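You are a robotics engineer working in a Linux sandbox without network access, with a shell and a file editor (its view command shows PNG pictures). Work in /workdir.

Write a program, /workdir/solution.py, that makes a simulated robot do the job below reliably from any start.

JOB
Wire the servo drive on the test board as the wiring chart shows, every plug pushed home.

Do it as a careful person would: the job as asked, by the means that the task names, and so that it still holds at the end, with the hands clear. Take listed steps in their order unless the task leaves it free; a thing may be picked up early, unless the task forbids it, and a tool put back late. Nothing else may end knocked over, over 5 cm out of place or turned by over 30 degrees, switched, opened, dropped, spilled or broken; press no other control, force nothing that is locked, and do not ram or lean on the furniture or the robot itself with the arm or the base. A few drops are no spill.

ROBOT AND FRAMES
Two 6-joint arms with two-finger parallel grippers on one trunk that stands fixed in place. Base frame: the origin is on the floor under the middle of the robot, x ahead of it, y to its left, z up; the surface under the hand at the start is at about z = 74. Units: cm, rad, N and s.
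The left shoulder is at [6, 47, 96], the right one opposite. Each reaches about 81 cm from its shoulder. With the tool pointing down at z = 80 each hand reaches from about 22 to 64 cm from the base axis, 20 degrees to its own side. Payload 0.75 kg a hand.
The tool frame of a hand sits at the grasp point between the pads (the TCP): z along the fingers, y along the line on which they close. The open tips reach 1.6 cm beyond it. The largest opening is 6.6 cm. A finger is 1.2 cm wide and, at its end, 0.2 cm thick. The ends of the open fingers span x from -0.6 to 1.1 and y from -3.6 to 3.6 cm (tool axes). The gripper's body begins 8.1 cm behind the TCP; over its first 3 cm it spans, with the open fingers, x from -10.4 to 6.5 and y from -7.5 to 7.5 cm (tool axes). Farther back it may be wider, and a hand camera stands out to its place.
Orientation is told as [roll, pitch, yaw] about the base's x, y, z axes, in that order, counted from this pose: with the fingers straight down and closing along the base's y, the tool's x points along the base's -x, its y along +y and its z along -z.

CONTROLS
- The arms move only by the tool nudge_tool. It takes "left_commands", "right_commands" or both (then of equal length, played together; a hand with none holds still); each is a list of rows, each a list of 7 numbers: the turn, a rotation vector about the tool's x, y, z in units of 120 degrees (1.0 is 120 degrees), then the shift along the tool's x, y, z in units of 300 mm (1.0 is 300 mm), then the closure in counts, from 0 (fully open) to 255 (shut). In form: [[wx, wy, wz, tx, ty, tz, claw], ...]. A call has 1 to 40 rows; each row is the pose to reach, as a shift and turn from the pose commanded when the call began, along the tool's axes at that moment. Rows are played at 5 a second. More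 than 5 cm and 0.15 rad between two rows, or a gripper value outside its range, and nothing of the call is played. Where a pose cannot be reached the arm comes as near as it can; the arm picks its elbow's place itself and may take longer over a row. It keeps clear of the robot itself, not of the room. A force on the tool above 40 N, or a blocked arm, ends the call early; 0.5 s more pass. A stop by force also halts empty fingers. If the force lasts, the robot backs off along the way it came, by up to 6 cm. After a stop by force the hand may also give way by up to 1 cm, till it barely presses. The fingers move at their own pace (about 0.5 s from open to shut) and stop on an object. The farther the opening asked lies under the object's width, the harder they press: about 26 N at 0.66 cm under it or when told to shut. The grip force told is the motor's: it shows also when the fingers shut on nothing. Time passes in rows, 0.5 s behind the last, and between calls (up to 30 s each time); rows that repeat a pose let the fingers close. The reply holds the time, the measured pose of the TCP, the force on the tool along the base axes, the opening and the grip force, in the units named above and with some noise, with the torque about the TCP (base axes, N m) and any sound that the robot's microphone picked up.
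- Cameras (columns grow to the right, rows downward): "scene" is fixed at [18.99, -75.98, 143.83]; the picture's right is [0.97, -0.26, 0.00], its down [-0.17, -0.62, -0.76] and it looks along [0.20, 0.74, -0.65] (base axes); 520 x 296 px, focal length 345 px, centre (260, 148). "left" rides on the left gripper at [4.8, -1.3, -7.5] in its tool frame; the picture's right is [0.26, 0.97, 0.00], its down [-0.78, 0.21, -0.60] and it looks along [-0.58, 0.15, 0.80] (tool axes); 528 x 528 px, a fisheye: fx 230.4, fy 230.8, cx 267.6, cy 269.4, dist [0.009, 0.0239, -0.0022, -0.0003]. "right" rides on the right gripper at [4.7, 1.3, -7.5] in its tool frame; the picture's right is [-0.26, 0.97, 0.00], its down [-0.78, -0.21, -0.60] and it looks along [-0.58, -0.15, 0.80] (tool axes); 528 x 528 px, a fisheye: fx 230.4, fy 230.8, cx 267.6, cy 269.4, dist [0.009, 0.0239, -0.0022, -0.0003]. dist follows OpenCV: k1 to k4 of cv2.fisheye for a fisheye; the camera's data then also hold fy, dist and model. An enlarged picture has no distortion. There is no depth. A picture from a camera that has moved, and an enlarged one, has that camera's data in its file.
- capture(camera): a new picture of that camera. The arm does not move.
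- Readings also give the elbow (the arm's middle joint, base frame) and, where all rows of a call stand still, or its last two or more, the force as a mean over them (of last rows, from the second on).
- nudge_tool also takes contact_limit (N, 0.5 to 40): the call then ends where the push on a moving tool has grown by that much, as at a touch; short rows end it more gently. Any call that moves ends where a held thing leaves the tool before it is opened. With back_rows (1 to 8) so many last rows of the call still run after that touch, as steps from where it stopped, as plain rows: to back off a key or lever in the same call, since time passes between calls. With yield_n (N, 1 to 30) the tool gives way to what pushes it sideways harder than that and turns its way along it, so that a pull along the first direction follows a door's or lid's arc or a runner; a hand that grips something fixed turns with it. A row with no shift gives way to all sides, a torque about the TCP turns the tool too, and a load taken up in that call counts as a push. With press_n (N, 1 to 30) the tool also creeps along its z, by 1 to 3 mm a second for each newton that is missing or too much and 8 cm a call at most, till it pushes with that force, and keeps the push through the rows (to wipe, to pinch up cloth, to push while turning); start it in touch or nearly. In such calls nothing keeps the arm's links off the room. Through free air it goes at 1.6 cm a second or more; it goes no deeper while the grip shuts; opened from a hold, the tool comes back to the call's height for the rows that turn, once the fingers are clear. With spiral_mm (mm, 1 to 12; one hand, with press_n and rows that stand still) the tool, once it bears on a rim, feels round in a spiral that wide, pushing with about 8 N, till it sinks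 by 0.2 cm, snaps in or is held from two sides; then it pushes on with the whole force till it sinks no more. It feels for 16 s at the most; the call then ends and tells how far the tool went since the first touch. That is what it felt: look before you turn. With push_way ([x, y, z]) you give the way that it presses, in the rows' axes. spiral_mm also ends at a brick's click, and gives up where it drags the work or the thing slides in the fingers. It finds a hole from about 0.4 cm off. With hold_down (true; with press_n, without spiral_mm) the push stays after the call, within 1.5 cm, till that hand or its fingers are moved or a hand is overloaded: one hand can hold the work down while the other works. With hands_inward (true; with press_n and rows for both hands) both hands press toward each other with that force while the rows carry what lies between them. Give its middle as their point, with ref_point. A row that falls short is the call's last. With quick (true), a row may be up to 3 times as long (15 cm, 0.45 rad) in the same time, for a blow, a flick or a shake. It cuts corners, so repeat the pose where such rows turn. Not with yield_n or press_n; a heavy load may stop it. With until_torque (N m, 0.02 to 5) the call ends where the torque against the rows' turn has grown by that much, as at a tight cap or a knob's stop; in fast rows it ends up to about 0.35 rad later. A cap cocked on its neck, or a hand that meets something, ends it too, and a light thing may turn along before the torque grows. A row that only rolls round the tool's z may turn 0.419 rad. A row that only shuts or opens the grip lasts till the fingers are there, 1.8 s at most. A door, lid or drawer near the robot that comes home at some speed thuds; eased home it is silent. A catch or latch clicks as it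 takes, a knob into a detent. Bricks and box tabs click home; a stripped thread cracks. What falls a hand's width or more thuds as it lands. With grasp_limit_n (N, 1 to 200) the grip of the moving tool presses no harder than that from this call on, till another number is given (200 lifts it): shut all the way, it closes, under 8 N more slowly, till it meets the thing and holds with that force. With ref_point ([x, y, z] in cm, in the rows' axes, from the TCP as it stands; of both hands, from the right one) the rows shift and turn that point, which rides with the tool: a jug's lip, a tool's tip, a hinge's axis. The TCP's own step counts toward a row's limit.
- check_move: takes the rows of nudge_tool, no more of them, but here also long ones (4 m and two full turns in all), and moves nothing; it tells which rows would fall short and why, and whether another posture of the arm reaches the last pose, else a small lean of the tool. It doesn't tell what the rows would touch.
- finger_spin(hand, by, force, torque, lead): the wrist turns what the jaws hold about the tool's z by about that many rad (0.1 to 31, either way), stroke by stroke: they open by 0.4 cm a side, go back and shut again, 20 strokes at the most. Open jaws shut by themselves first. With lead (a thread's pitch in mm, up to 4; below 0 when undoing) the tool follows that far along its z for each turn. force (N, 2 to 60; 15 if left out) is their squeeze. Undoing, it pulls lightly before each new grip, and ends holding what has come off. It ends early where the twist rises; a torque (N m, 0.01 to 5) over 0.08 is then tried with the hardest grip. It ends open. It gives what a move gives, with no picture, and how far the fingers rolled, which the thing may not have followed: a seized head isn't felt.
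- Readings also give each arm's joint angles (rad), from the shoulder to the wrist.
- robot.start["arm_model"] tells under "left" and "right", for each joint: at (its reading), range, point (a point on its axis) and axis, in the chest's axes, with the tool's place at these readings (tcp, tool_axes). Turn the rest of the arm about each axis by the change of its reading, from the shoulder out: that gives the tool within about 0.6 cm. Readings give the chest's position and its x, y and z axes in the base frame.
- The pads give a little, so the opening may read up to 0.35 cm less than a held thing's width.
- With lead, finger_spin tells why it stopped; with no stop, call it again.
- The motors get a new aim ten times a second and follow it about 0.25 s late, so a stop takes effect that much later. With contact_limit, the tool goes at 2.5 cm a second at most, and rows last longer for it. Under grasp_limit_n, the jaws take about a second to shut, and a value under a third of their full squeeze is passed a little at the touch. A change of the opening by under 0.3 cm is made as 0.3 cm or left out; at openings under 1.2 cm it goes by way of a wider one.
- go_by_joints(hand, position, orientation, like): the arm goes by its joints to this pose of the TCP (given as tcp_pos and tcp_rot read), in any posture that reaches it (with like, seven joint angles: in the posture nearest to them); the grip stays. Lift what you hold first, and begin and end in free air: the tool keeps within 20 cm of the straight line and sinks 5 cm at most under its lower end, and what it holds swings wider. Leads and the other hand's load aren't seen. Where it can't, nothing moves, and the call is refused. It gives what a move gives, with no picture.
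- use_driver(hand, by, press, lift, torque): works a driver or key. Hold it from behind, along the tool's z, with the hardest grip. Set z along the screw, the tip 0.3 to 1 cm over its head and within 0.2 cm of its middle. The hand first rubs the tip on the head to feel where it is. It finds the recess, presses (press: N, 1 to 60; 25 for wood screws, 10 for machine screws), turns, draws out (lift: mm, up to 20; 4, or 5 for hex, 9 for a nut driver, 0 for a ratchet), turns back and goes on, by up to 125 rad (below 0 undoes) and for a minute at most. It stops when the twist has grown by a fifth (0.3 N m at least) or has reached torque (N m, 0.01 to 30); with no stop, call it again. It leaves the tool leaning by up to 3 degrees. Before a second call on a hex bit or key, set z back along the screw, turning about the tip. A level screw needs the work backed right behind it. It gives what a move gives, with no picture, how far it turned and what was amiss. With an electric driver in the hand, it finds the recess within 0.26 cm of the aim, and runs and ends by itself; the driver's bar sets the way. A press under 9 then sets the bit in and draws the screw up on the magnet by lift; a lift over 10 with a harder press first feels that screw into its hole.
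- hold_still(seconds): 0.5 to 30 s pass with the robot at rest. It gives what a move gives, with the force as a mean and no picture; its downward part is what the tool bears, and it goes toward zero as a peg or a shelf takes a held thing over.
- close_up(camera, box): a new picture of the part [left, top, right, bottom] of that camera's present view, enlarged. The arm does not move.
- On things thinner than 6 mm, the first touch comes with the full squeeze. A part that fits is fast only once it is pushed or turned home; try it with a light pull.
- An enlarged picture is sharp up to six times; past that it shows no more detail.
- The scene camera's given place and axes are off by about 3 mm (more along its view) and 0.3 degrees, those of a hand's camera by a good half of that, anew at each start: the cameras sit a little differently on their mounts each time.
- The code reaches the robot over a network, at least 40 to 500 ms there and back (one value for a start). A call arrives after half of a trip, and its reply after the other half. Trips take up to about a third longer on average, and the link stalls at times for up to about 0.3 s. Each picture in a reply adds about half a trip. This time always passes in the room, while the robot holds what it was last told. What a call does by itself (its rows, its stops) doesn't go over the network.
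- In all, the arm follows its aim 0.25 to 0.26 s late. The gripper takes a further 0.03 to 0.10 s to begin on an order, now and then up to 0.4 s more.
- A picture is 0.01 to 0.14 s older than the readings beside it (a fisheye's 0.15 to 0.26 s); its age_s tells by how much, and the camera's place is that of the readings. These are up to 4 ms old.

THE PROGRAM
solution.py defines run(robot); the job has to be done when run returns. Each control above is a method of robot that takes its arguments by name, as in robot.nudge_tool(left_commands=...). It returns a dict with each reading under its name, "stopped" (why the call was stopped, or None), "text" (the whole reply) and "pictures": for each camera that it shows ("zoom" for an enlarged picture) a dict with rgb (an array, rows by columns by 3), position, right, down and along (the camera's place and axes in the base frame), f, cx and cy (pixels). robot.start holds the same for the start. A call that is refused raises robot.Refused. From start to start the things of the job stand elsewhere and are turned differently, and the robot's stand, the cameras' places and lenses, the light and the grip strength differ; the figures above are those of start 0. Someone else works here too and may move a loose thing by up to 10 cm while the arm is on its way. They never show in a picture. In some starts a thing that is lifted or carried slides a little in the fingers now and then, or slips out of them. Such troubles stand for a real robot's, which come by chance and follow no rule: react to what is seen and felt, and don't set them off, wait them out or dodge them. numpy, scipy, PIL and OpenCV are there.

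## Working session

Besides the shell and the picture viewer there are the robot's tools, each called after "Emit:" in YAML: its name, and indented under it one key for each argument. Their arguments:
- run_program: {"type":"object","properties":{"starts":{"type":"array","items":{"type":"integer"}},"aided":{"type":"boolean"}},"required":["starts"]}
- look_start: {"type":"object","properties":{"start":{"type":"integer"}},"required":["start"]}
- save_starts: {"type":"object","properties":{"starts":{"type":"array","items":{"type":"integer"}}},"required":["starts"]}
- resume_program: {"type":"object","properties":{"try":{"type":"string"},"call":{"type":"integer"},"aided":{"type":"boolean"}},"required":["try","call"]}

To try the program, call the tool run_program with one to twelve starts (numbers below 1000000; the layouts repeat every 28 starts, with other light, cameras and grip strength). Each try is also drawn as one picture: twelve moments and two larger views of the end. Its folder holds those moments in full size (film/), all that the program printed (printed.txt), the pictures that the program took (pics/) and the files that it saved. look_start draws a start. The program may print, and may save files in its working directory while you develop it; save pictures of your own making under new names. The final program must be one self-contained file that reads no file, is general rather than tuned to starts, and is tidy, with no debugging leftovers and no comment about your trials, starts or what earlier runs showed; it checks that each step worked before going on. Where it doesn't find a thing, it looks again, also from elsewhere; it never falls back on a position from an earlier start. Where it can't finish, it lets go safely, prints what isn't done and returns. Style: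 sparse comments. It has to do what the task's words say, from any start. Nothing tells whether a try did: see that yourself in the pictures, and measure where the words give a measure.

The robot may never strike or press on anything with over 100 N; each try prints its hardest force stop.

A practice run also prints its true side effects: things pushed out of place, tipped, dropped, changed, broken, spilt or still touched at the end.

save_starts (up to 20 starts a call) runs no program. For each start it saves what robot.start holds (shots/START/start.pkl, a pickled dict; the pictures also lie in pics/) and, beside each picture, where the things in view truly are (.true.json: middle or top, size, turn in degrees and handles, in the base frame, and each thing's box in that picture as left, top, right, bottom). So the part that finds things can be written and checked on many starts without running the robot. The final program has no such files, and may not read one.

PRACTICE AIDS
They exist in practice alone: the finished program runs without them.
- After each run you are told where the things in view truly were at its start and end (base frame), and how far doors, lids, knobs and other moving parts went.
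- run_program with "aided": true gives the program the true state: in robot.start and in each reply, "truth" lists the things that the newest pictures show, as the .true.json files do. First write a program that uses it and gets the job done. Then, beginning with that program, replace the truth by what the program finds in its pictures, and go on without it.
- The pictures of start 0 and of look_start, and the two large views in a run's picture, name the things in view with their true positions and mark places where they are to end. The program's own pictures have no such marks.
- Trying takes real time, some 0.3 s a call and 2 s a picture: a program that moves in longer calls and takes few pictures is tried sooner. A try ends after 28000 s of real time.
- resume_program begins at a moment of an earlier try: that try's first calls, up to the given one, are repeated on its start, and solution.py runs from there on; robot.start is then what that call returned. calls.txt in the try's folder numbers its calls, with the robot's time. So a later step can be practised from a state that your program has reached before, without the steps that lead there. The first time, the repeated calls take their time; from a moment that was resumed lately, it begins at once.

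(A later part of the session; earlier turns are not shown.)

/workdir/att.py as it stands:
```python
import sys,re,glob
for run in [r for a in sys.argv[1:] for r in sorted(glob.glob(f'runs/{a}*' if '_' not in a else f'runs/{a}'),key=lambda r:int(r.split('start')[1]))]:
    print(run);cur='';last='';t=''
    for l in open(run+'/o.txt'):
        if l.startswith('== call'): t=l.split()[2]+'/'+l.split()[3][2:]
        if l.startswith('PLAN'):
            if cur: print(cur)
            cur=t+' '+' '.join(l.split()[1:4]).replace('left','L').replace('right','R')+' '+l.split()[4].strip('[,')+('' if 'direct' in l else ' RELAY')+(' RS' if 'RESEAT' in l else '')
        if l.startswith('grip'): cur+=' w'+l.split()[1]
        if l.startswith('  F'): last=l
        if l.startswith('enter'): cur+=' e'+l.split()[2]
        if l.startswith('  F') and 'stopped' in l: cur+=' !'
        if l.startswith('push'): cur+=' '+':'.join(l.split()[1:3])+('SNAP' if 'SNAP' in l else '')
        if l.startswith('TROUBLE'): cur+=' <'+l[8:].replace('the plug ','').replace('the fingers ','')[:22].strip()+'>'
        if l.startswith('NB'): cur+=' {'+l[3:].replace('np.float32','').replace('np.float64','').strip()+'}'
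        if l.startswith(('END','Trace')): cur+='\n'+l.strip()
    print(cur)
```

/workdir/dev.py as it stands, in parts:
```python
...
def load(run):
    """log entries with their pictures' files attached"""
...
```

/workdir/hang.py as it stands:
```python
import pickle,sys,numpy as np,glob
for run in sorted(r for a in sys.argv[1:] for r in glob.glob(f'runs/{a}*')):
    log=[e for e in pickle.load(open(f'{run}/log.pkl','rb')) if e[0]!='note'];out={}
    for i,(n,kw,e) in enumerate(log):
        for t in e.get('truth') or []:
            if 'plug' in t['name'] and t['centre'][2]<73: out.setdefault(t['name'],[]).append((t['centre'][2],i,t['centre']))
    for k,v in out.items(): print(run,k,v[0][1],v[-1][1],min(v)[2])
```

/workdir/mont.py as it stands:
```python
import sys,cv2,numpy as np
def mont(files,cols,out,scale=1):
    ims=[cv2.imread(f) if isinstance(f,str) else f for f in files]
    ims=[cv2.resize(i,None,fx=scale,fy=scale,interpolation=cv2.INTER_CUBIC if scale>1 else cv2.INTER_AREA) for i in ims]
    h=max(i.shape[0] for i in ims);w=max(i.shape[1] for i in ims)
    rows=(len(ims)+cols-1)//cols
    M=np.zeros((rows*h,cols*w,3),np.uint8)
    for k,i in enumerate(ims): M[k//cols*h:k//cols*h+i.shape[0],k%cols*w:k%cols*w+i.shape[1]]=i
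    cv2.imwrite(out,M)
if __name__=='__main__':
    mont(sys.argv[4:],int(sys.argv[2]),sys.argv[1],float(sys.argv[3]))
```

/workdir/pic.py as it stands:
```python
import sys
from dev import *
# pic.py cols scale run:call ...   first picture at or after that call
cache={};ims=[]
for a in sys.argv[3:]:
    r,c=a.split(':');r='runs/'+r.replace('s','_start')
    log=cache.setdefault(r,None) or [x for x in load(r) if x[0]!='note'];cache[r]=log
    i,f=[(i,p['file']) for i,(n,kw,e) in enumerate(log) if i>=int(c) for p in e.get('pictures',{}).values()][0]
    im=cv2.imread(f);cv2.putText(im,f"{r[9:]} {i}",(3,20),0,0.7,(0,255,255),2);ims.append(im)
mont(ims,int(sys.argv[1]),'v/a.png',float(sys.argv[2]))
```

Emit:
run_program:
  starts: [16,18,22,23]
  aided: true

```text
start 16: the program ran to its end; ended at 729 s after 439 calls; force stops 0; side effects: none; picture: runs/025_start16/film.png
truly, at the start (base frame, cm): black lead middle [40.9, 9.8, 74.3]; black plug middle [40.0, 29.1, 74.7], turned 2.0 degrees; black plug middle [41.7, -9.5, 74.7], turned -178.0 degrees; yellow lead middle [38.6, -8.1, 74.3]; yellow plug middle [39.1, 11.2, 74.7], turned -2.0 degrees; yellow plug middle [38.0, -27.4, 74.7], turned 178.0 degrees; blue lead middle [35.5, 8.7, 74.4]; blue plug middle [35.5, 28.1, 74.8], turned 0.0 degrees; blue plug middle [35.3, -10.6, 74.8], turned 180.0 degrees; green lead middle [28.2, -10.8, 74.4]; green plug middle [27.6, 8.8, 74.8], turned 1.0 degrees; green plug middle [28.5, -30.4, 74.8], turned -179.0 degrees; red lead middle [24.3, 5.7, 74.3]; red plug middle [24.7, 31.8, 74.8], turned -1.0 degrees; red plug middle [23.7, -20.5, 74.8], turned 179.0 degrees; wiring chart middle [68.9, -5.4, 87.3], turned -90.0 degrees
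truly, at the end (base frame, cm): black lead middle [36.2, 16.3, 76.1]; black plug middle [45.8, 24.5, 78.2], turned -90.0 degrees; black plug middle [45.8, 7.8, 78.2], turned -90.0 degrees; yellow lead middle [36.2, 10.9, 76.3]; yellow plug middle [45.8, 19.5, 78.2], turned -90.0 degrees; yellow plug middle [45.8, 3.2, 78.2], turned -90.0 degrees; blue lead middle [36.0, -15.4, 76.2]; blue plug middle [45.8, -10.6, 78.2], turned 86.0 degrees; blue plug middle [45.8, -20.5, 78.2], turned 90.0 degrees; green lead middle [36.9, -17.2, 76.7]; green plug middle [45.8, -6.0, 78.2], turned -90.0 degrees; green plug middle [45.8, -28.5, 78.2], turned -91.0 degrees; red lead middle [35.5, -19.2, 76.3]; red plug middle [45.8, -1.4, 78.2], turned -90.0 degrees; red plug middle [45.8, -37.0, 78.2], turned -90.0 degrees; wiring chart middle [68.9, -5.4, 87.3], turned -90.0 degrees

start 18: the program ran to its end; ended at 1530 s after 944 calls; force stops 0; side effects: sd keys lead a is still touched; picture: runs/025_start18/film.png
truly, at the start (base frame, cm): black lead middle [39.3, -5.3, 74.3]; black plug middle [36.6, 13.8, 74.8], turned 11.0 degrees; black plug middle [40.8, -24.5, 74.7], turned -176.0 degrees; yellow lead middle [29.6, -13.9, 74.3]; yellow plug middle [28.1, 5.4, 74.7], turned 4.0 degrees; yellow plug middle [31.1, -33.1, 74.7], turned -176.0 degrees; blue lead middle [37.4, 4.8, 74.3]; blue plug middle [39.7, 24.1, 74.8], turned -7.0 degrees; blue plug middle [34.6, -14.3, 74.8], turned 171.0 degrees; green lead middle [29.3, -24.4, 74.6]; green plug middle [37.3, -6.8, 74.9], turned -33.0 degrees; green plug middle [25.6, -43.4, 74.8], turned 177.0 degrees; red lead middle [25.0, -1.0, 74.3]; red plug middle [24.9, 25.1, 74.8], turned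 0.0 degrees; red plug middle [24.8, -27.2, 74.8], turned 180.0 degrees
truly, at the end (base frame, cm): black lead middle [36.2, 10.7, 76.0]; black plug middle [45.8, 19.5, 78.2], turned -90.0 degrees; black plug middle [45.8, 2.8, 78.2], turned -90.0 degrees; yellow lead middle [31.7, 14.4, 75.4]; yellow plug middle [45.8, 14.5, 78.2], turned -90.0 degrees; yellow plug middle [27.2, 0.4, 74.7], turned -173.0 degrees; blue lead middle [35.7, -20.8, 76.1]; blue plug middle [45.8, -15.6, 78.2], turned -90.0 degrees; blue plug middle [45.8, -25.5, 78.2], turned -90.0 degrees; red lead middle [35.7, -24.2, 75.7]; red plug middle [45.8, -6.4, 78.2], turned -90.0 degrees; red plug middle [45.8, -42.0, 78.1], turned -91.0 degrees; wiring chart middle [69.0, -9.3, 87.3], turned -90.0 degrees
Not done: the yellow lead is not home in a SENSOR socket.
Not done: the green lead is not home in a KEYS socket.
Not done: the green lead is not home in a KEYS socket.

start 22: the program ran to its end; ended at 788 s after 424 calls; force stops 0; side effects: none; picture: runs/025_start22/film.png
truly, at the start (base frame, cm): black lead middle [52.0, 11.7, 74.3]; black plug middle [52.9, 31.0, 74.7], turned -3.0 degrees; black plug middle [51.0, -7.6, 74.7], turned 177.0 degrees; yellow lead middle [44.5, -12.4, 74.4]; yellow plug middle [47.0, 6.7, 74.7], turned -5.0 degrees; yellow plug middle [41.6, -31.5, 74.7], turned 172.0 degrees; blue lead middle [46.6, -2.7, 74.3]; blue plug middle [40.2, 15.6, 74.8], turned 20.0 degrees; blue plug middle [53.1, -20.9, 74.8], turned -161.0 degrees; green lead middle [39.5, -20.9, 74.4]; green plug middle [40.4, -1.3, 74.8], turned -3.0 degrees; green plug middle [38.4, -40.5, 74.8], turned 177.0 degrees; red lead middle [35.7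, -4.7, 74.3]; red plug middle [35.6, 21.4, 74.8], turned 0.0 degrees; red plug middle [35.4, -30.9, 74.8], turned 180.0 degrees
truly, at the end (base frame, cm): black lead middle [46.2, 16.1, 76.1]; black plug middle [55.8, 24.5, 78.2], turned -90.0 degrees; black plug middle [55.8, 7.8, 78.2], turned -90.0 degrees; yellow lead middle [46.1, 11.1, 76.2]; yellow plug middle [55.8, 19.5, 78.1], turned -90.0 degrees; yellow plug middle [55.8, 3.2, 78.1], turned -90.0 degrees; blue lead middle [45.6, -15.8, 76.2]; blue plug middle [55.8, -10.6, 78.2], turned -90.0 degrees; blue plug middle [55.8, -20.5, 78.2], turned -90.0 degrees; green lead middle [46.8, -17.3, 76.8]; green plug middle [55.8, -6.0, 78.2], turned -91.0 degrees; green plug middle [55.8, -28.5, 78.1], turned -90.0 degrees; red lead middle [45.5, -19.2, 76.4]; red plug middle [55.8, -1.4, 78.2], turned -90.0 degrees; red plug middle [55.8, -37.0, 78.2], turned -90.0 degrees; wiring chart middle [79.5, -5.9, 87.3], turned -89.0 degrees

start 23: the program ran to its end; ended at 1553 s after 754 calls; force stops 2, the hardest at 43 N; side effects: none; picture: runs/025_start23/film.png
truly, at the start (base frame, cm): black lead middle [39.9, 0.6, 74.5]; black plug middle [38.1, 19.7, 74.7], turned 3.0 degrees; black plug middle [37.6, -18.1, 74.7], turned 159.0 degrees; yellow lead middle [40.8, -7.9, 74.4]; yellow plug middle [37.5, 10.7, 74.7], turned 24.0 degrees; yellow plug middle [41.8, -27.1, 74.7], turned -176.0 degrees; blue lead middle [33.4, 6.0, 74.4]; blue plug middle [33.3, 25.3, 74.8], turned 0.0 degrees; blue plug middle [32.4, -13.2, 74.8], turned 171.0 degrees; green lead middle [30.3, -11.0, 74.4]; green plug middle [30.5, 8.6, 74.8], turned -1.0 degrees; green plug middle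 [29.8, -30.6, 74.8], turned 179.0 degrees; red lead middle [32.3, -0.2, 74.3]; red plug middle [29.5, 25.8, 74.8], turned 6.0 degrees; red plug middle [34.7, -26.3, 74.8], turned -175.0 degrees
truly, at the end (base frame, cm): black lead middle [37.2, 14.5, 76.0]; black plug middle [45.8, 24.5, 78.2], turned -90.0 degrees; black plug middle [45.7, 7.7, 78.2], turned -87.0 degrees; yellow lead middle [36.4, 4.8, 74.8]; yellow plug middle [25.7, 4.0, 74.8], turned 159.0 degrees; yellow plug middle [45.6, -10.2, 74.8], turned 174.0 degrees; blue lead middle [36.5, -18.3, 76.8]; blue plug middle [45.8, -10.6, 78.2], turned 89.0 degrees; blue plug middle [45.8, -20.5, 78.2], turned 91.0 degrees; green lead middle [37.3, -18.5, 77.2]; green plug middle [45.8, -6.0, 78.2], turned -90.0 degrees; green plug middle [45.7, -28.6, 78.2], turned -88.0 degrees; red lead middle [35.8, -19.2, 76.0]; red plug middle [45.8, -1.4, 78.2], turned 86.0 degrees; red plug middle [45.8, -37.0, 78.2], turned 89.0 degrees
Not done: the yellow lead is not home in a SENSOR socket.
Not done: the yellow lead is not home in a SENSOR socket.
```

```bash
cd /workdir && python3 att.py 025 | cut -c1-170; grep -l Traceback runs/025*/o.txt; python3 hang.py 025; python3 dp.py 025
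```

```text
runs/025_start16
27/64 black 25.87 L 0.4 w2.1 e0.3 18:1.08SNAP
56/116 black 9.2 L 0.5 {room} w2.06 e0.54 15:1.05SNAP
94/182 yellow 20.87 L 0.5 <another lead lies over>
113/217 yellow 20.87 L TOW w0.21
129/252 yellow 20.87 L 0.5 {room} w1.5 {beside blue 59} {beside blue 58} e0.35 15:0.97SNAP
168/312 yellow 4.6 L 0.5 w1.5 e0.4 18:0.85SNAP
200/365 blue -19.12 R 0.5 w1.44 {beside green 42} {draw -38 0} e0.39 15:0.98SNAP
231/415 blue -9.2 R 0.5 w1.47 e0.4 18:1.04SNAP
264/468 green -27.09 R 0.5 w1.44 {draw -38 0} e0.37 18:1.09SNAP
296/520 green -4.6 R 0.3 w1.44 e0.42 18:1.04SNAP
330/574 red -35.53 R 0.72 w1.47 e0.42 18:1.01SNAP
365/631 red 0.0 R 0.6 w1.47 e0.48 18:0.96SNAP
END t=728 calls 439
runs/025_start18
27/67 black 25.87 L 0.5 w2.09 e0.11 e0.09 e0.14 e0.11 e0.12 e0.12 <does not go in>
104/191 black 25.87 L 0.5 w2.11 e0.36 18:1.1SNAP
133/241 black 9.2 L 0.6 w2.11 e0.44 15:0.91SNAP
164/298 yellow 20.87 L 0.5 w1.49 {beside red 63} e0.38 18:0.86SNAP
196/352 yellow 4.6 R 0.72 w1.49 {beside green 155} {beside green 155} <another lead has come>
227/404 yellow 4.6 R TOW w0.23
243/439 yellow 4.6 L 0.4 RELAY w1.49 {beside green 688} {beside green 643} <another lead has come>
276/494 yellow 4.6 L TOW w0.25
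292/527 yellow 4.6 L 0.72 {room} w1.49 <no way to the next pos>
325/584 yellow 4.6 L 0.72 {room} w1.49 <no way to the next pos>
358/638 yellow 4.6 L TOW w0.23
374/669 yellow 4.6 L 0.72 {room} w1.51 <no way to the next pos> {search []} <the cord is out of rea> {search []} <the cord is out of rea> {search []} <the cord is out of 
740/1174 red -35.53 R 0.5 w1.46 {draw -47 0} e0.4 21:0.9SNAP
773/1230 red 0.0 R 0.15 RELAY w1.46
794/1269 red 0.0 R 0.5 w1.46 e0.33 18:0.98SNAP
829/1332 blue -19.12 R 0.5 <another lead lies over>
850/1371 blue -19.12 R TOW w0.31
866/1404 blue -19.12 R 0.5 w1.46 {beside red 32} {draw -42 0} e0.38 21:0.99SNAP
902/1465 blue -9.2 R 0.5 w1.46 {beside red 43} e0.33 18:0.92SNAP
END t=1530 calls 944
runs/025_start22
27/74 black 25.87 L 0.5 w2.24 e0.05 e0.47 15:0.93SNAP
68/150 black 9.2 L 0.72 w2.07 e0.31 21:0.91SNAP
102/216 yellow 20.87 L 0.3 w1.5 e0.37 18:0.73SNAP
134/275 yellow 4.6 L 0.72 w1.5 e0.33 21:0.7SNAP
169/342 blue -19.12 R 0.4 w1.43 {draw -38 0} e0.33 18:0.96SNAP
201/402 blue -9.2 R 0.6 {room} w1.46 e0.42 18:1.0SNAP
243/479 green -27.09 R 0.5 w1.43 e0.35 21:0.9SNAP
278/542 green -4.6 R 0.72 w1.46 e0.46 21:0.96SNAP
313/604 red -35.53 R 0.5 w1.46 {draw -51 0} e0.34 21:1.13SNAP
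349/672 red 0.0 R 0.72 w1.46 e0.46 21:1.08SNAP
END t=787 calls 424
runs/025_start23
27/75 black 25.87 L 0.5 w2.09 e0.49 18:1.05SNAP
57/137 black 9.2 L 0.5 {room} w2.09 {beside yellow 123} {beside yellow 102} e0.35 21:1.05SNAP
98/213 yellow 20.87 L 0.5 <another lead lies over>
117/255 yellow 20.87 L TOW w0.18
133/290 yellow 20.87 L 0.5 <is not where it was se>
154/333 yellow 20.87 L 0.5 <is not where it was se>
173/376 yellow 20.87 R TOW w0.17
189/414 yellow 20.87 L 0.4 <another lead lies over>
210/462 yellow 20.87 L TOW w0.22
226/499 yellow 20.87 L 0.5 w1.29 {beside black 144} {beside black 107} <another lead has come>
257/556 yellow 20.87 L TOW w0.22
273/592 blue -19.12 R 0.5 <another lead lies over>
292/631 blue -19.12 R TOW w0.32
308/667 blue -19.12 R 0.5 {room} w1.47 {beside red 120} {beside red 120} <another lead has come>
347/741 blue -19.12 R TOW w0.29
363/777 blue -19.12 R 0.5 <another lead lies over>
384/823 blue -19.12 R TOW w0.28
400/858 blue -19.12 R 0.3 {room} w1.46 {beside red 45} {draw -33 0} e0.48 15:0.95SNAP
442/941 blue -9.2 R 0.5 <another lead lies over>
463/982 blue -9.2 R TOW w0.31
479/1016 green -27.09 R 0.5 w1.46 e0.4 18:1.16SNAP
511/1078 green -4.6 R 0.5 w1.46 {beside red 28} e0.38 18:1.0SNAP
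548/1147 red -35.53 R TOW w0.2
566/1186 red -35.53 R 0.5 w1.46 {draw -50 0} e0.34 18:0.97SNAP
601/1250 red 0.0 R 0.72 {room} w1.44 {beside yellow 55} e-0.01 e0.53 15:0.98SNAP
649/1338 blue -9.2 R TOW w1.47
667/1378 blue -9.2 R 0.5 {room} <is not where it was se>
695/1432 blue -9.2 R 0.5 w1.46 e0.42 15:0.94SNAP
727/1497 yellow 20.87 L 0.5 w1.29 {turn over [-20.   5.] -1.57}
END t=1552 calls 754
runs/025_start18 green plug 240 944 [19.7, 2.1, 5.4]
0.0 35 push after [12.  13.5 16.  18.5 26. ] before [-0.5, -0.4, -0.3, -0.2, -0.1]
red [0.14 0.14 0.18 0.18] [ 0.11 -1.48] 0.005
green [0.17 0.18 0.22 0.22] [ 0.17 -0.59] 0.018
blue [0.11 0.13 0.14 0.14] [ 0.13 -0.  ] 0.012
yellow [-0.06 -0.01  0.04  0.1 ] [ 0.04 -2.67] 0.018
black [0.17 0.17 0.2  0.21] [ 0.12 -1.17] 0.015
```

```bash
cd /workdir && cat tr.py; python3 - <<'E'
from dev import *
log=[x for x in pickle.load(open(f'runs/025_start18/log.pkl','rb')) if x[0]!='note']
print([(i,log[i][1]['camera'][0]) for i in range(196,280) if log[i][0]=='capture'])
E
awk '/== call 196/,/== call 292/' runs/025_start18/o.txt | cut -c1-170; python3 tr.py 025s18 green 206 280
```

```text
import pickle,sys,numpy as np
log=[e for e in pickle.load(open(f'runs/{sys.argv[1].replace("s","_start")}/log.pkl','rb')) if e[0]!='note']
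last=[]
for i,(n,kw,e) in enumerate(log):
    c=[t['centre'] for t in e.get('truth') or [] if t['name']==sys.argv[2]+' plug']
    if c and (len(c)!=len(last) or np.abs(np.array(c)-last).max()>1) and int(sys.argv[3])<=i<=int(sys.argv[4]): print(i,c,e.get('right_tcp_pos') if 'right_commands' in kw else e.get('left_tcp_pos'));last=c
[(198, 'l'), (200, 'l'), (202, 'r'), (204, 'r'), (206, 'r'), (210, 'r'), (212, 'r'), (214, 'r'), (222, 'l'), (226, 'r'), (229, 'l'), (231, 'l'), (233, 'r'), (235, 'r'), (237, 'r'), (245, 'r'), (247, 'l'), (249, 'l'), (251, 'r'), (253, 'r'), (255, 'l'), (259, 'l'), (261, 'l'), (263, 'l'), (271, 'l'), (275, 'r'), (278, 'l')]
== call 196 t=352 cpu=55 home 3
  [('yellow', 1, np.int64(1)), ('red', 2, np.int64(0)), ('green', 2, np.int64(0)), ('blue', 2, np.int64(2))] [-15.03 -10.88] False
   effort 4.6 0.35 0.35
PLAN yellow 4.6 right [0.72, 0, 0, -0.55, 1.3, 0.0] direct
close [-0.12 -0.    0.08 -0.   -0.01  0.03] [np.float32(1.15)]
  along -0.55 [0.   0.01 0.43] True
  along -0.1 [0.   0.01 0.36] True
  along -1.0 [0.   0.   0.53] True
  along 0.35 [0.   0.01 0.24] True
  room [0.58 0.43]
down [-0.06  0.07 -0.04 -0.    0.    0.01] dz 0.07 [ -5.77 -10.36   6.5 ] None
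grip 1.49 None
NB beside green 155
NB beside green 155
TROUBLE another lead has come up with the plug 
== call 227 t=404 cpu=62 home 3
  [('yellow', 1, np.int64(1)), ('red', 2, np.int64(1)), ('green', 2, np.int64(0)), ('blue', 2, np.int64(2))] [-14.67 -10.13] False
PLAN yellow 4.6 right [TOW direct [-13.92   5.42] 1.4 [-2.08 13.58] end [-14.67 -10.13]
grip 0.23 None 0.10000000000000009 1.0006208
== call 243 t=439 cpu=68 home 3
  [('yellow', 1, np.int64(1)), ('red', 2, np.int64(1)), ('green', 1, np.int64(0)), ('blue', 2, np.int64(1))] [-22.43   4.62] False
   effort 4.6 1.6 0.35
PLAN yellow 4.6 left [0.4, -0.25, 0, -0.55, 0.9, 0.0] (array([-16.,   5.]), np.float64(-1.57))
close [ 0.37  0.    0.06  0.   -0.   -0.07] [np.float32(1.07)]
  along -0.55 [0.   0.   0.28] True
  along -0.1 [0.   0.   0.25] True
  along -1.0 [0.   0.   0.36] True
  along 0.35 [0.   0.   0.27] True
  room [0.52 0.1 ]
down [ 0.04  0.11  0.01 -0.   -0.   -0.  ] dz -0.06 [-4.96  6.73  3.8 ] None
grip 1.49 None
NB beside green 688
NB beside green 643
TROUBLE another lead has come up with the plug 
== call 276 t=494 cpu=73 home 3
  [('yellow', 1, np.int64(0)), ('red', 2, np.int64(0)), ('green', 0, np.int64(0)), ('blue', 2, np.int64(1))] [-16.47   4.87] False
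PLAN yellow 4.6 left [TOW direct [-18.49  10.02] -1.35 [-3.09  5.08] end [-16.47   4.87]
grip 0.25 None 0.30000000000000027 0.9999999
== call 292 t=527 cpu=77 home 3
206 [[37.2, -6.7, 74.9], [25.6, -43.2, 74.8]] None
209 [[35.0, -6.3, 76.4], [24.9, -40.8, 74.8]] [32.9, -15.16, 82.87]
211 [[36.4, -6.6, 76.4], [24.9, -39.8, 74.8]] [35.46, -15.14, 83.77]
213 [[34.2, -7.1, 76.5], [24.0, -39.7, 74.8]] [30.39, -15.19, 83.77]
215 [[36.7, -6.8, 75.2], [23.6, -41.4, 74.8]] [33.05, -17.74, 79.49]
240 [[33.1, 1.0, 75.0], [18.3, -10.1, 53.5]] [31.58, 11.95, 75.23]
241 [[28.1, 0.3, 75.2], [17.7, 7.8, 44.6]] [31.48, 12.07, 75.23]
242 [[27.0, 0.6, 75.2], [17.6, -6.5, 43.6]] [31.45, 12.16, 83.95]
243 [[26.9, 0.7, 75.2], [17.0, 0.5, 42.7]] [39.96, 34.82, 100.2]
244 [[26.9, 0.7, 75.0], [17.5, 2.1, 42.6]] [40.21, -35.7, 100.09]
245 [[26.9, 0.7, 75.0], [17.7, -3.2, 42.8]] None
246 [[26.9, 0.7, 75.0], [17.0, 1.7, 42.6]] [40.08, 12.04, 100.19]
247 [[26.9, 0.7, 75.0], [17.2, 5.0, 42.8]] None
248 [[26.9, 0.7, 75.0], [17.6, -1.5, 42.6]] [39.91, 34.68, 100.33]
250 [[26.9, 0.7, 75.0], [17.4, 3.5, 42.7]] [40.52, -12.78, 99.82]
252 [[26.9, 0.7, 75.0], [17.1, -1.3, 42.6]] [40.11, -35.65, 100.01]
253 [[26.9, 0.7, 75.0], [17.0, 0.2, 42.6]] None
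258 [[24.6, 4.0, 82.9], [19.5, 4.8, 45.1]] [25.31, 0.55, 82.85]
259 [[24.6, 4.0, 82.9], [18.8, 2.8, 45.0]] None
260 [[27.4, 4.5, 83.6], [18.5, 2.4, 47.2]] [27.7, 0.97, 83.65]
261 [[27.4, 4.5, 83.6], [19.4, 4.1, 47.2]] None
262 [[21.6, 3.6, 83.6], [19.4, 2.0, 44.5]] [22.79, 0.34, 83.43]
264 [[10.4, 3.9, 14.9], [19.1, 1.1, 5.5]] [31.39, -0.88, 79.42]
```

```bash
cd /workdir && python3 pic.py 4 0.75 025s18:202 025s18:206 025s18:210 025s18:214 025s18:233 025s18:237 025s18:247 025s18:255 025s18:259 025s18:263 025s18:278
```

```text
(no output)
```

View /workdir/v/a.png

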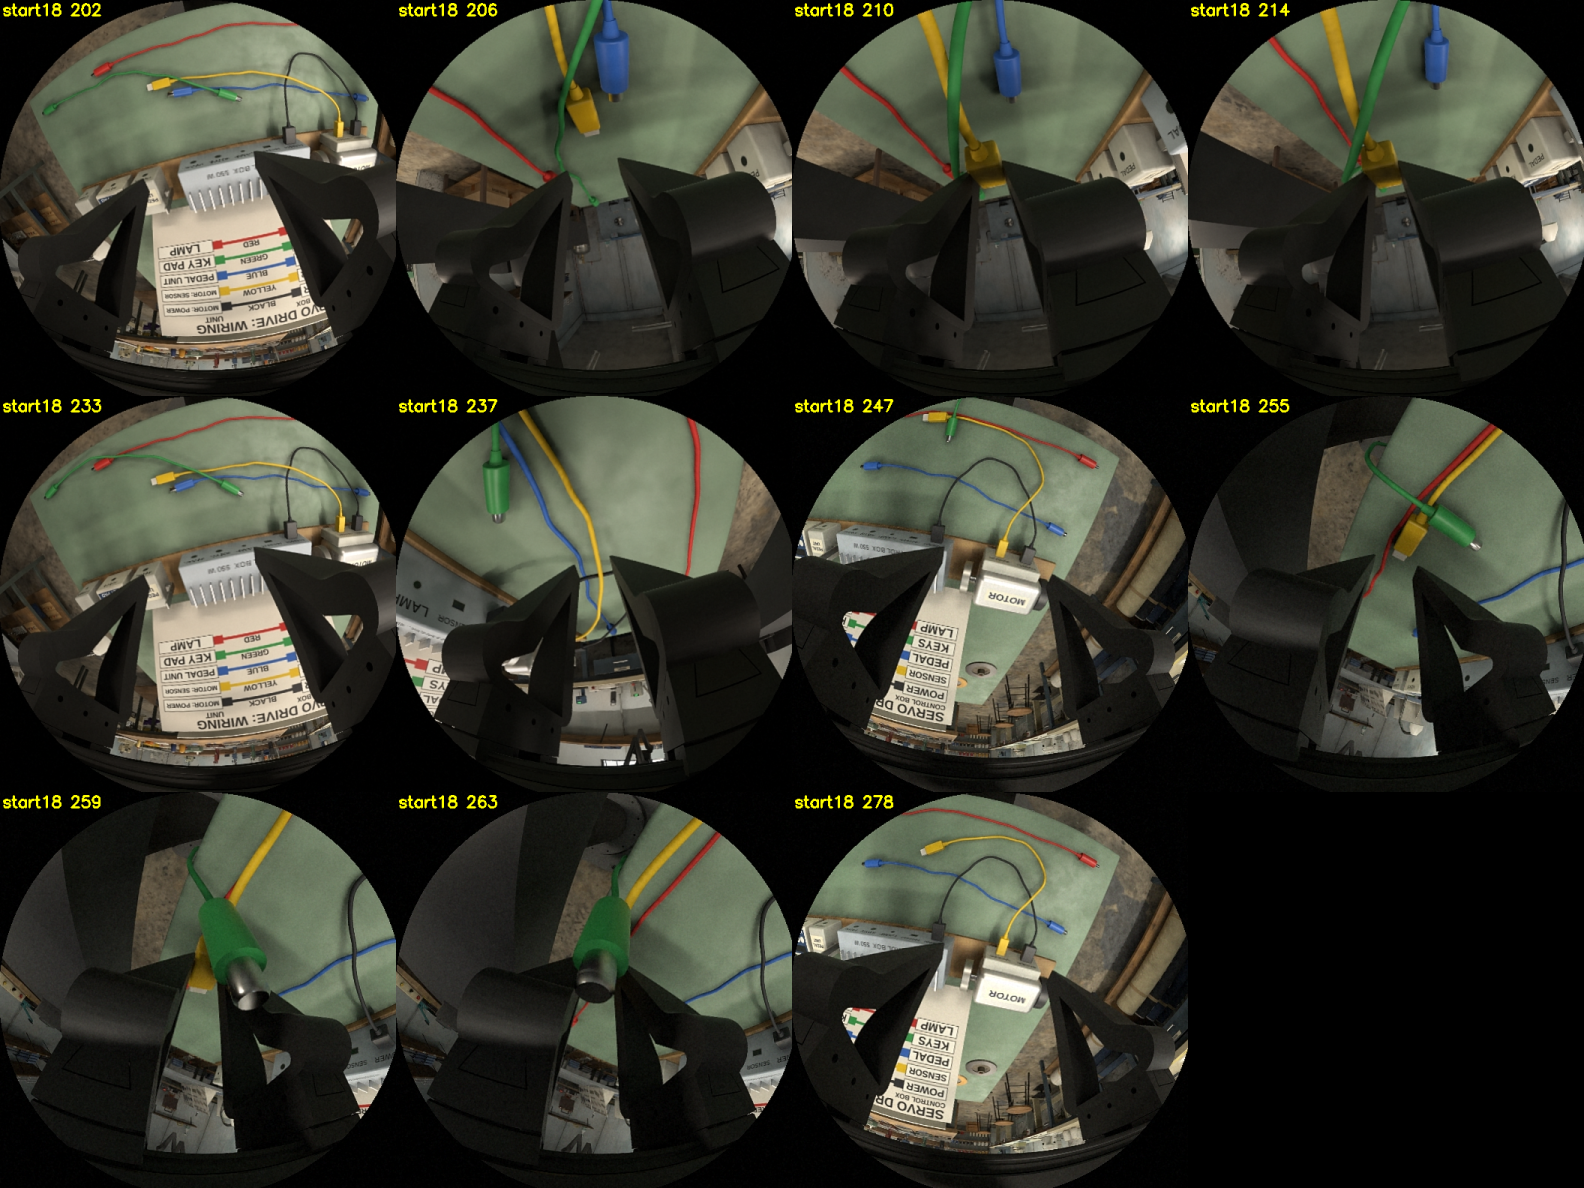

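```bash
cd /workdir && for r in 025_start18 023_start18 025_start23; do echo $r; grep -E "^  \[\(|^PLAN" runs/$r/o.txt | sed 's/np.int64//g; s/[(),'"'"']//g' | cut -c1-110 | head -24; done; python3 pic.py 4 0.75 025s18:29 025s18:33 025s23:29 025s23:33 025s23:100 025s23:108 025s23:135 025s23:143 025s23:191 025s23:199 025s23:236 025s23:240
```

```text
025_start18
  [black 2 0 yellow 2 0 red 2 0 green 2 0 blue 2 1] [-10.72  19.98] False
PLAN black 25.87 left [0.5 0 0 -0.55 1.3 0.0] direct
  [black 2 0 yellow 2 1 red 2 0 green 2 0 blue 2 1] [-14.97  28.42] False
PLAN black 25.87 left [0.5 0 0 -0.55 1.3 0.0] direct
  [black 1 0 yellow 2 0 red 2 0 green 2 0 blue 2 1] [-6.21 -4.88] False
PLAN black 9.2 left [0.6 0 0 -0.55 1.3 0.0] direct
  [yellow 2 0 red 2 0 green 2 0 blue 2 1] [-18.92  11.48] False
PLAN yellow 20.87 left [0.5 0 0 -0.55 1.3 0.0] direct
  [yellow 1 1 red 2 0 green 2 0 blue 2 2] [-15.03 -10.88] False
PLAN yellow 4.6 right [0.72 0 0 -0.55 1.3 0.0] direct
  [yellow 1 1 red 2 1 green 2 0 blue 2 2] [-14.67 -10.13] False
PLAN yellow 4.6 right [TOW direct [-13.92   5.42] 1.4 [-2.08 13.58] end [-14.67 -10.13]
  [yellow 1 1 red 2 1 green 1 0 blue 2 1] [-22.43   4.62] False
PLAN yellow 4.6 left [0.4 -0.25 0 -0.55 0.9 0.0] array[-16.   5.] np.float64-1.57
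  [yellow 1 0 red 2 0 green 0 0 blue 2 1] [-16.47   4.87] False
PLAN yellow 4.6 left [TOW direct [-18.49  10.02] -1.35 [-3.09  5.08] end [-16.47   4.87]
  [yellow 1 0 red 2 0 green 0 0 blue 2 1] [-20.47   9.87] False
PLAN yellow 4.6 left [0.72 -0.13 0 -0.55 0.9 0.0] direct
  [yellow 1 0 red 2 0 green 0 0 blue 2 1] [-20.22   7.37] False
PLAN yellow 4.6 left [0.72 0 0 -0.55 1.3 0.0] direct
  [yellow 1 0 red 2 0 green 0 0 blue 2 1] [-20.46   7.37] False
PLAN yellow 4.6 left [TOW direct [-19.52  24.17] 0.78 [5.52 4.83] end [-20.46   7.37]
  [yellow 1 0 red 2 0 green 0 0 blue 2 1] [-20.93  12.12] False
PLAN yellow 4.6 left [0.72 -0.13 0 -0.55 0.9 0.0] direct
023_start18
  [black 2 0 yellow 2 0 red 2 0 green 2 0 blue 2 1] [-10.37  19.98] False
PLAN black 25.87 left [0.5 0 0 -0.55 1.3 0.0] direct
  [black 1 0 yellow 2 1 red 2 0 green 2 0 blue 2 1] [-7.18 -5.38] False
PLAN black 9.2 left [0.6 0 0 -0.55 1.3 0.0] direct
  [yellow 2 0 red 2 0 green 2 0 blue 2 1] [-19.02  11.48] False
PLAN yellow 20.87 left [0.5 0 0 -0.55 1.3 0.0] direct
  [yellow 1 0 red 2 0 green 2 0 blue 2 2] [-15.12 -10.88] False
PLAN yellow 4.6 right [0.72 0 0 -0.55 1.3 0.0] direct
  [red 2 0 green 2 0 blue 2 1] [-18.76 -25.38] False
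PLAN green -27.09 right [0.5 0 0 -0.55 1.3 0.0] direct
  [red 2 0 green 1 0 blue 2 0] [-10.93  -1.52] False
PLAN green -4.6 right [0.5 0 0 -0.55 1.3 0.0] direct
PLAN green -4.6 right [0.6 0.0 0.0 -0.55 1.3 0.0] direct RESEAT
  [red 2 0 green 1 0 blue 2 0] [-2.47 -5.77] False
PLAN green -4.6 right [0.5 0 0 -0.55 1.3 0.0] direct
  [red 2 0 green 1 0 blue 2 0] [-2.47 -6.02] False
PLAN green -4.6 right [0.5 0 0 -0.55 1.3 0.0] direct
  [red 2 0 blue 2 0] [-8.93 -6.9 ] False
PLAN blue -19.12 right [0.15 0 0 -0.55 1.3 0.0] direct
  [red 2 0 blue 2 0] [-8.83 -6.83] False
  [red 2 0 blue 2 0] [-8.83 -6.83] False
PLAN blue -19.12 right [0.15 0 0 -0.55 1.3 0.0] direct
  [red 2 0 blue 2 0] [-12.58 -10.56] False
PLAN blue -19.12 right [TOW direct [ -6.53 -13.45] 0.61 [ -5.47 -11.55] end [-12.58 -10.56]
025_start23
  [black 2 0 yellow 2 0 red 2 1 green 2 0 blue 2 0] [-9.02 20.73] False
PLAN black 25.87 left [0.5 0 0 -0.55 1.3 0.0] direct
  [black 1 1 yellow 2 0 red 2 1 green 2 0 blue 2 0] [-9.53 -5.88] False
PLAN black 9.2 left [0.5 0 0 -0.55 1.3 0.0] direct
  [yellow 2 0 red 2 1 green 2 0 blue 2 0] [-13.58  15.48] False
PLAN yellow 20.87 left [0.5 0.13 0 -0.55 0.9 0.0] direct
  [yellow 2 0 red 2 1 green 2 0 blue 2 0] [-13.58  15.48] False
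PLAN yellow 20.87 left [TOW direct [-10.78  11.92] -0.79 [ 0.78 13.08] end [-13.58  15.48]
  [yellow 2 0 red 2 1 green 2 0 blue 2 0] [-14.08  17.98] False
PLAN yellow 20.87 left [0.5 0 0 -0.55 1.3 0.0] direct
  [yellow 2 0 red 2 1 green 2 0 blue 2 0] [-14.08  17.98] False
PLAN yellow 20.87 left [0.5 0 0 -0.55 1.3 0.0] direct
  [yellow 2 0 red 2 1 green 2 0 blue 2 0] [-14.08  18.23] False
PLAN yellow 20.87 right [TOW direct [-3.18  3.42] 1.58 [ -5.22 -10.42] end [-14.08  18.23]
  [yellow 2 0 red 2 1 green 2 0 blue 2 0] [-13.19  11.48] False
PLAN yellow 20.87 left [0.4 0.13 0 -0.55 0.9 0.0] direct
  [yellow 2 0 red 2 1 green 2 0 blue 2 0] [-13.    11.48] False
PLAN yellow 20.87 left [TOW direct [-10.53   7.67] -0.86 [ 2.53 13.33] end [-13.    11.48]
  [yellow 2 0 red 2 1 green 2 0 blue 2 0] [-13.52  22.48] False
PLAN yellow 20.87 left [0.5 0 0 -0.55 1.3 0.0] direct
  [yellow 2 0 red 2 1 green 2 0 blue 2 0] [-14.09  21.48] False
PLAN yellow 20.87 left [TOW direct [-10.37  13.92] -0.94 [ 0.37 -8.92] end [-14.09  21.48]
  [yellow 2 0 red 2 0 green 2 0 blue 2 0] [-14.53 -11.38] False
PLAN blue -19.12 right [0.5 0 0 -0.55 1.3 0.0] direct
```

View /workdir/v/a.png

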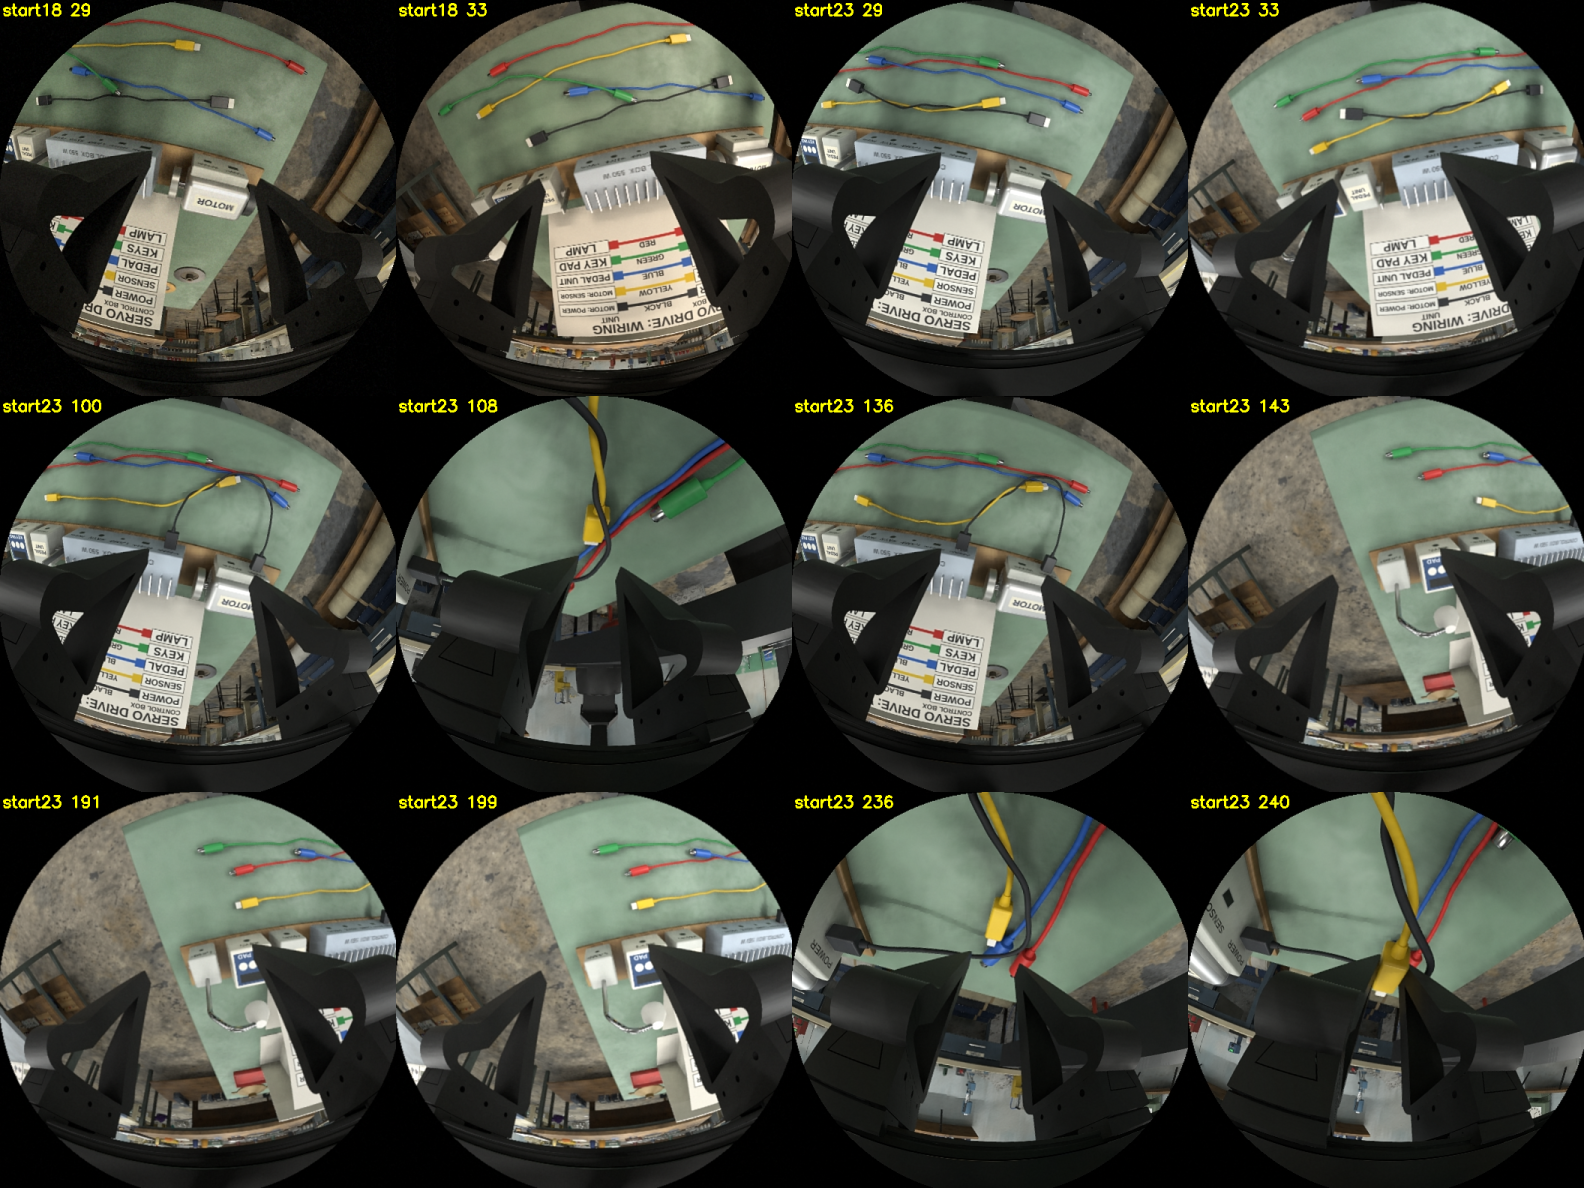

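```bash
cd /workdir && python3 - <<'E'
import pickle,numpy as np
log=[x for x in pickle.load(open('/workdir/runs/025_start18/log.pkl','rb')) if x[0]!='note']
for i in list(range(300,322))+list(range(388,402)):
    n,kw,e=log[i]
    if 'left_commands' in kw: print(i,n,len(kw['left_commands']),e.get('left_joint angles'),e.get('left_tcp_pos'),e.get('left_gripper_width'))
E
awk '/== call 27 /,/== call 133/' runs/025_start18/o.txt | cut -c1-150 | grep -v "  run" | head -70
```

```text
301 nudge_tool 20 [0.993, 0.447, 0.0, 2.093, 1.962, 0.314, -1.993] [27.4, 3.61, 81.45] 2.45
303 nudge_tool 5 [1.025, 0.581, 0.0, 2.066, 2.485, 0.332, -2.44] [28.14, 2.95, 77.22] 2.45
304 nudge_tool 2 [1.028, 0.581, 0.0, 2.066, 2.505, 0.332, -2.456] [28.12, 2.84, 77.21] 1.49
305 nudge_tool 3 [0.991, 0.583, 0.0, 2.059, 2.417, 0.335, -2.402] [29.3, 3.46, 77.2] 1.49
306 nudge_tool 2 [0.986, 0.585, 0.0, 2.056, 2.391, 0.337, -2.375] [29.42, 3.43, 77.25] 2.5
307 nudge_tool 9 [0.995, 0.461, 0.0, 2.056, 2.025, 0.26, -1.993] [29.04, 3.09, 81.54] 2.48
309 nudge_tool 5 [1.019, 0.578, 0.0, 2.096, 2.646, 0.337, -2.555] [28.82, 3.94, 76.96] 2.48
310 nudge_tool 2 [1.019, 0.578, 0.0, 2.094, 2.656, 0.337, -2.562] [28.85, 3.91, 76.99] 1.49
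311 nudge_tool 6 [1.007, 0.34, 0.0, 2.208, 2.279, 0.236, -2.189] [27.46, 6.38, 83.01] 1.49
313 nudge_tool 7 [0.969, 0.559, 0.0, 1.943, 1.604, 0.412, -2.0] [27.76, 1.22, 79.75] 1.49
314 nudge_tool 3 [0.97, 0.639, 0.0, 1.934, 1.787, 0.417, -2.185] [27.89, 1.17, 76.86] 1.49
315 nudge_tool 2 [0.969, 0.639, 0.0, 1.934, 1.789, 0.417, -2.187] [27.91, 1.16, 76.87] 2.81
316 nudge_tool 4 [0.955, 0.44, 0.0, 1.986, 1.386, 0.424, -1.759] [27.45, 2.64, 83.23] 2.81
317 nudge_tool 1 [0.955, 0.389, 0.0, 1.988, 1.225, 0.442, -1.585] [27.27, 3.08, 84.84] 2.81
319 nudge_tool 19 [0.332, 0.038, 0.0, 1.717, 0.03, 1.41, 0.398] [39.96, 34.66, 100.24] 6.61
388 nudge_tool 2 [0.859, 0.572, 0.0, 2.086, 1.847, 0.504, -2.173] [28.77, 6.38, 77.19] 2.48
389 nudge_tool 9 [0.873, 0.447, 0.0, 2.087, 1.611, 0.482, -1.902] [28.42, 5.93, 81.5] 2.48
391 nudge_tool 5 [0.909, 0.574, 0.0, 2.107, 2.091, 0.447, -2.285] [28.67, 5.71, 76.86] 2.48
392 nudge_tool 2 [0.909, 0.574, 0.0, 2.105, 2.082, 0.447, -2.286] [28.62, 5.7, 76.88] 1.51
393 nudge_tool 6 [0.874, 0.337, 0.0, 2.213, 1.723, 0.419, -1.925] [27.78, 8.49, 83.0] 1.51
395 nudge_tool 6 [0.977, 0.562, 0.0, 1.936, 1.595, 0.41, -1.981] [27.48, 0.96, 79.67] 1.51
396 nudge_tool 3 [0.977, 0.642, 0.0, 1.923, 1.782, 0.412, -2.176] [27.73, 0.78, 76.85] 1.51
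397 nudge_tool 2 [0.977, 0.644, 0.0, 1.923, 1.787, 0.414, -2.182] [27.69, 0.76, 76.81] 2.81
398 nudge_tool 4 [0.958, 0.447, 0.0, 1.974, 1.388, 0.424, -1.763] [27.53, 2.26, 83.24] 2.81
399 nudge_tool 1 [0.958, 0.396, 0.0, 1.976, 1.234, 0.436, -1.6] [27.39, 2.68, 84.94] 2.81
401 nudge_tool 19 [0.332, 0.04, 0.0, 1.717, 0.031, 1.407, 0.394] [40.04, 34.66, 100.23] 6.61
== call 27 t=67 cpu=23 home 0
  [('black', 2, np.int64(0)), ('yellow', 2, np.int64(0)), ('red', 2, np.int64(0)), ('green', 2, np.int64(0)), ('blue', 2, np.int64(1))] [-10.72  19.98
   effort 25.87 0.0 0.0
PLAN black 25.87 left [0.5, 0, 0, -0.55, 1.3, 0.0] direct
close [ 0.02  0.03 -0.05  0.    0.02  0.  ] [np.float32(1.31), np.float32(0.34)]
  along -0.55 [0.   0.   0.11] True
  along -0.1 [0.   0.   0.05] True
  along -1.0 [0.   0.   0.19] True
  along 0.35 [0.   0.   0.01] True
down [-0.06  0.02  0.02 -0.01 -0.   -0.  ] dz 0.02 [-11.02  11.98   6.  ] None
grip 2.09 None
EXP 41.0
in hand [-0.15 -0.   -0.02 -0.01 -0.05 -0.01] 0.54 0 2.09
  in [ 0.07  0.17 -0.06] T[-0.2  -0.2   0.01] 2 89
  E4 [ 0.07  0.15 -0.11] [ 9. -3.  1.] T[-0.2  -0.2   0.01] 2 88 
  E8 [ 0.09  0.15 -0.12] [11.  2.  2.] T[-0.2  -0.3   0.01] 3 88 
  E12 [ 0.1   0.14 -0.12] [15.  4.  1.] T[-0.2  -0.3   0.01] 3 88 
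  E15 [ 0.11  0.14 -0.13] [19.  5. -0.] T[-0.2  -0.3   0.01] 3 88 
enter 15 0.11
in hand [-0.18 -0.    0.03  0.   -0.05 -0.01] 0.58 0 2.09
  in [ 0.05  0.   -0.08] T[-0.2  -0.4  -0.09] 2 88
  E4 [ 0.06 -0.01 -0.1 ] [ 4.  4. -3.] T[-0.2  -0.4  -0.09] 2 88 
  E8 [ 0.08  0.   -0.11] [15.  0. -4.] T[-0.2  -0.4  -0.09] 2 88 
  E12 [ 0.09 -0.   -0.12] [16.  3. -3.] T[-0.2  -0.4  -0.09] 1 88 
enter 12 0.09
  in [ 0.07  0.11 -0.04] T[-0.2  -0.3   0.21] 2 88
  E4 [ 0.11  0.11 -0.05] [ 7.  1. -2.] T[-0.2  -0.3   0.21] 2 88 
  E8 [ 0.12  0.11 -0.04] [14.  1. -4.] T[-0.2  -0.3   0.21] 2 88 
  E12 [ 0.13  0.1  -0.05] [16.  5. -2.] T[-0.2  -0.3   0.21] 3 88 
  E15 [ 0.14  0.11 -0.04] [22.  0. -2.] T[-0.2  -0.3   0.21] 3 88 
enter 15 0.14
  in [ 0.06 -0.01 -0.11] T[-0.2  -0.4  -0.29] 1 88
  E4 [ 0.08 -0.02 -0.14] [ 8.  2. -3.] T[-0.2  -0.5  -0.29] 2 88 
  E8 [ 0.09 -0.02 -0.14] [12.  2. -2.] T[-0.2  -0.4  -0.29] 1 88 
  E12 [ 0.1  -0.02 -0.15] [20. -1. -0.] T[-0.2  -0.4  -0.29] 1 88 
  E15 [ 0.11 -0.02 -0.15] [20.  3. -1.] T[-0.2  -0.4  -0.29] 1 88 
enter 15 0.11
  in [ 0.07 -0.01 -0.1 ] T[-0.2  -0.4  -0.09] 1 88
  E4 [ 0.09 -0.03 -0.12] [10. -1. -2.] T[-0.2  -0.5  -0.09] 1 88 
  E8 [ 0.09 -0.03 -0.13] [11.  3. -1.] T[-0.2  -0.4  -0.09] 1 88 
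  E12 [ 0.1  -0.04 -0.14] [20.  2. -1.] T[-0.2  -0.4  -0.09] 1 88 
  E15 [ 0.12 -0.03 -0.15] [23.  3. -2.] T[-0.2  -0.4  -0.09] 1 88 
enter 15 0.12
  in [ 0.08 -0.05 -0.05] T[-0.2  -0.5  -0.09] 1 88
  E4 [ 0.1  -0.06 -0.06] [ 5.  3. -2.] T[-0.2  -0.5  -0.09] 1 88 
  E8 [ 0.11 -0.06 -0.07] [13. -0. -1.] T[-0.2  -0.5  -0.09] 1 88 
  E12 [ 0.11 -0.06 -0.07] [17.  3.  1.] T[-0.2  -0.4  -0.09] 1 88 
  E15 [ 0.12 -0.06 -0.09] [20.  4. -0.] T[-0.2  -0.4  -0.09] -0 88 
enter 15 0.12
TROUBLE the plug does not go in 
== call 104 t=191 cpu=34 home 0
  [('black', 2, np.int64(0)), ('yellow', 2, np.int64(1)), ('red', 2, np.int64(0)), ('green', 2, np.int64(0)), ('blue', 2, np.int64(1))] [-14.97  28.42
   effort 25.87 0.0 0.0
PLAN black 25.87 left [0.5, 0, 0, -0.55, 1.3, 0.0] direct
close [-0.11  0.07 -0.05 -0.    0.    0.01] [np.float32(1.17), np.float32(0.24)]
  along -0.55 [0. 0. 0.] True
  along -0.1 [0. 0. 0.] True
  along -1.0 [0. 0. 0.] True
  along 0.35 [0. 0. 0.] True
down [ 0.03  0.12 -0.07  0.    0.    0.  ] dz 0.04 [-2.4   0.72  7.7 ] None
grip 2.11 None
EXP 40.3
in hand [-0.06  0.05  0.   -0.   -0.01  0.01] 0.66 0 2.11
  in [ 0.05 -0.03 -0.06] T[-0.22 -0.5   0.01] 1 90
  E4 [ 0.36  0.04 -0.07] [1. 0. 1.] T[ 0.08 -0.4   0.01] 1 90 
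enter 4 0.36
  F12 [ 0.63  0.04 -0.09] [-2.47  0.04 -0.07] [12. -0.  3.] T[ 0.28 -0.4   0.01] 1 90 0 
  F15 [ 0.83  0.06 -0.05] [-2.27  0.06 -0.04] [13.  2.  4.] T[ 0.48 -0.4   0.01] 1 90 0 
  F18 [ 1.1   0.05 -0.07] [-2.    0.06 -0.06] [16.  3.  4.] T[ 0.78 -0.4   0.01] -0 90 -1 ['heard: snap']
push 18 1.1 SNAP
```

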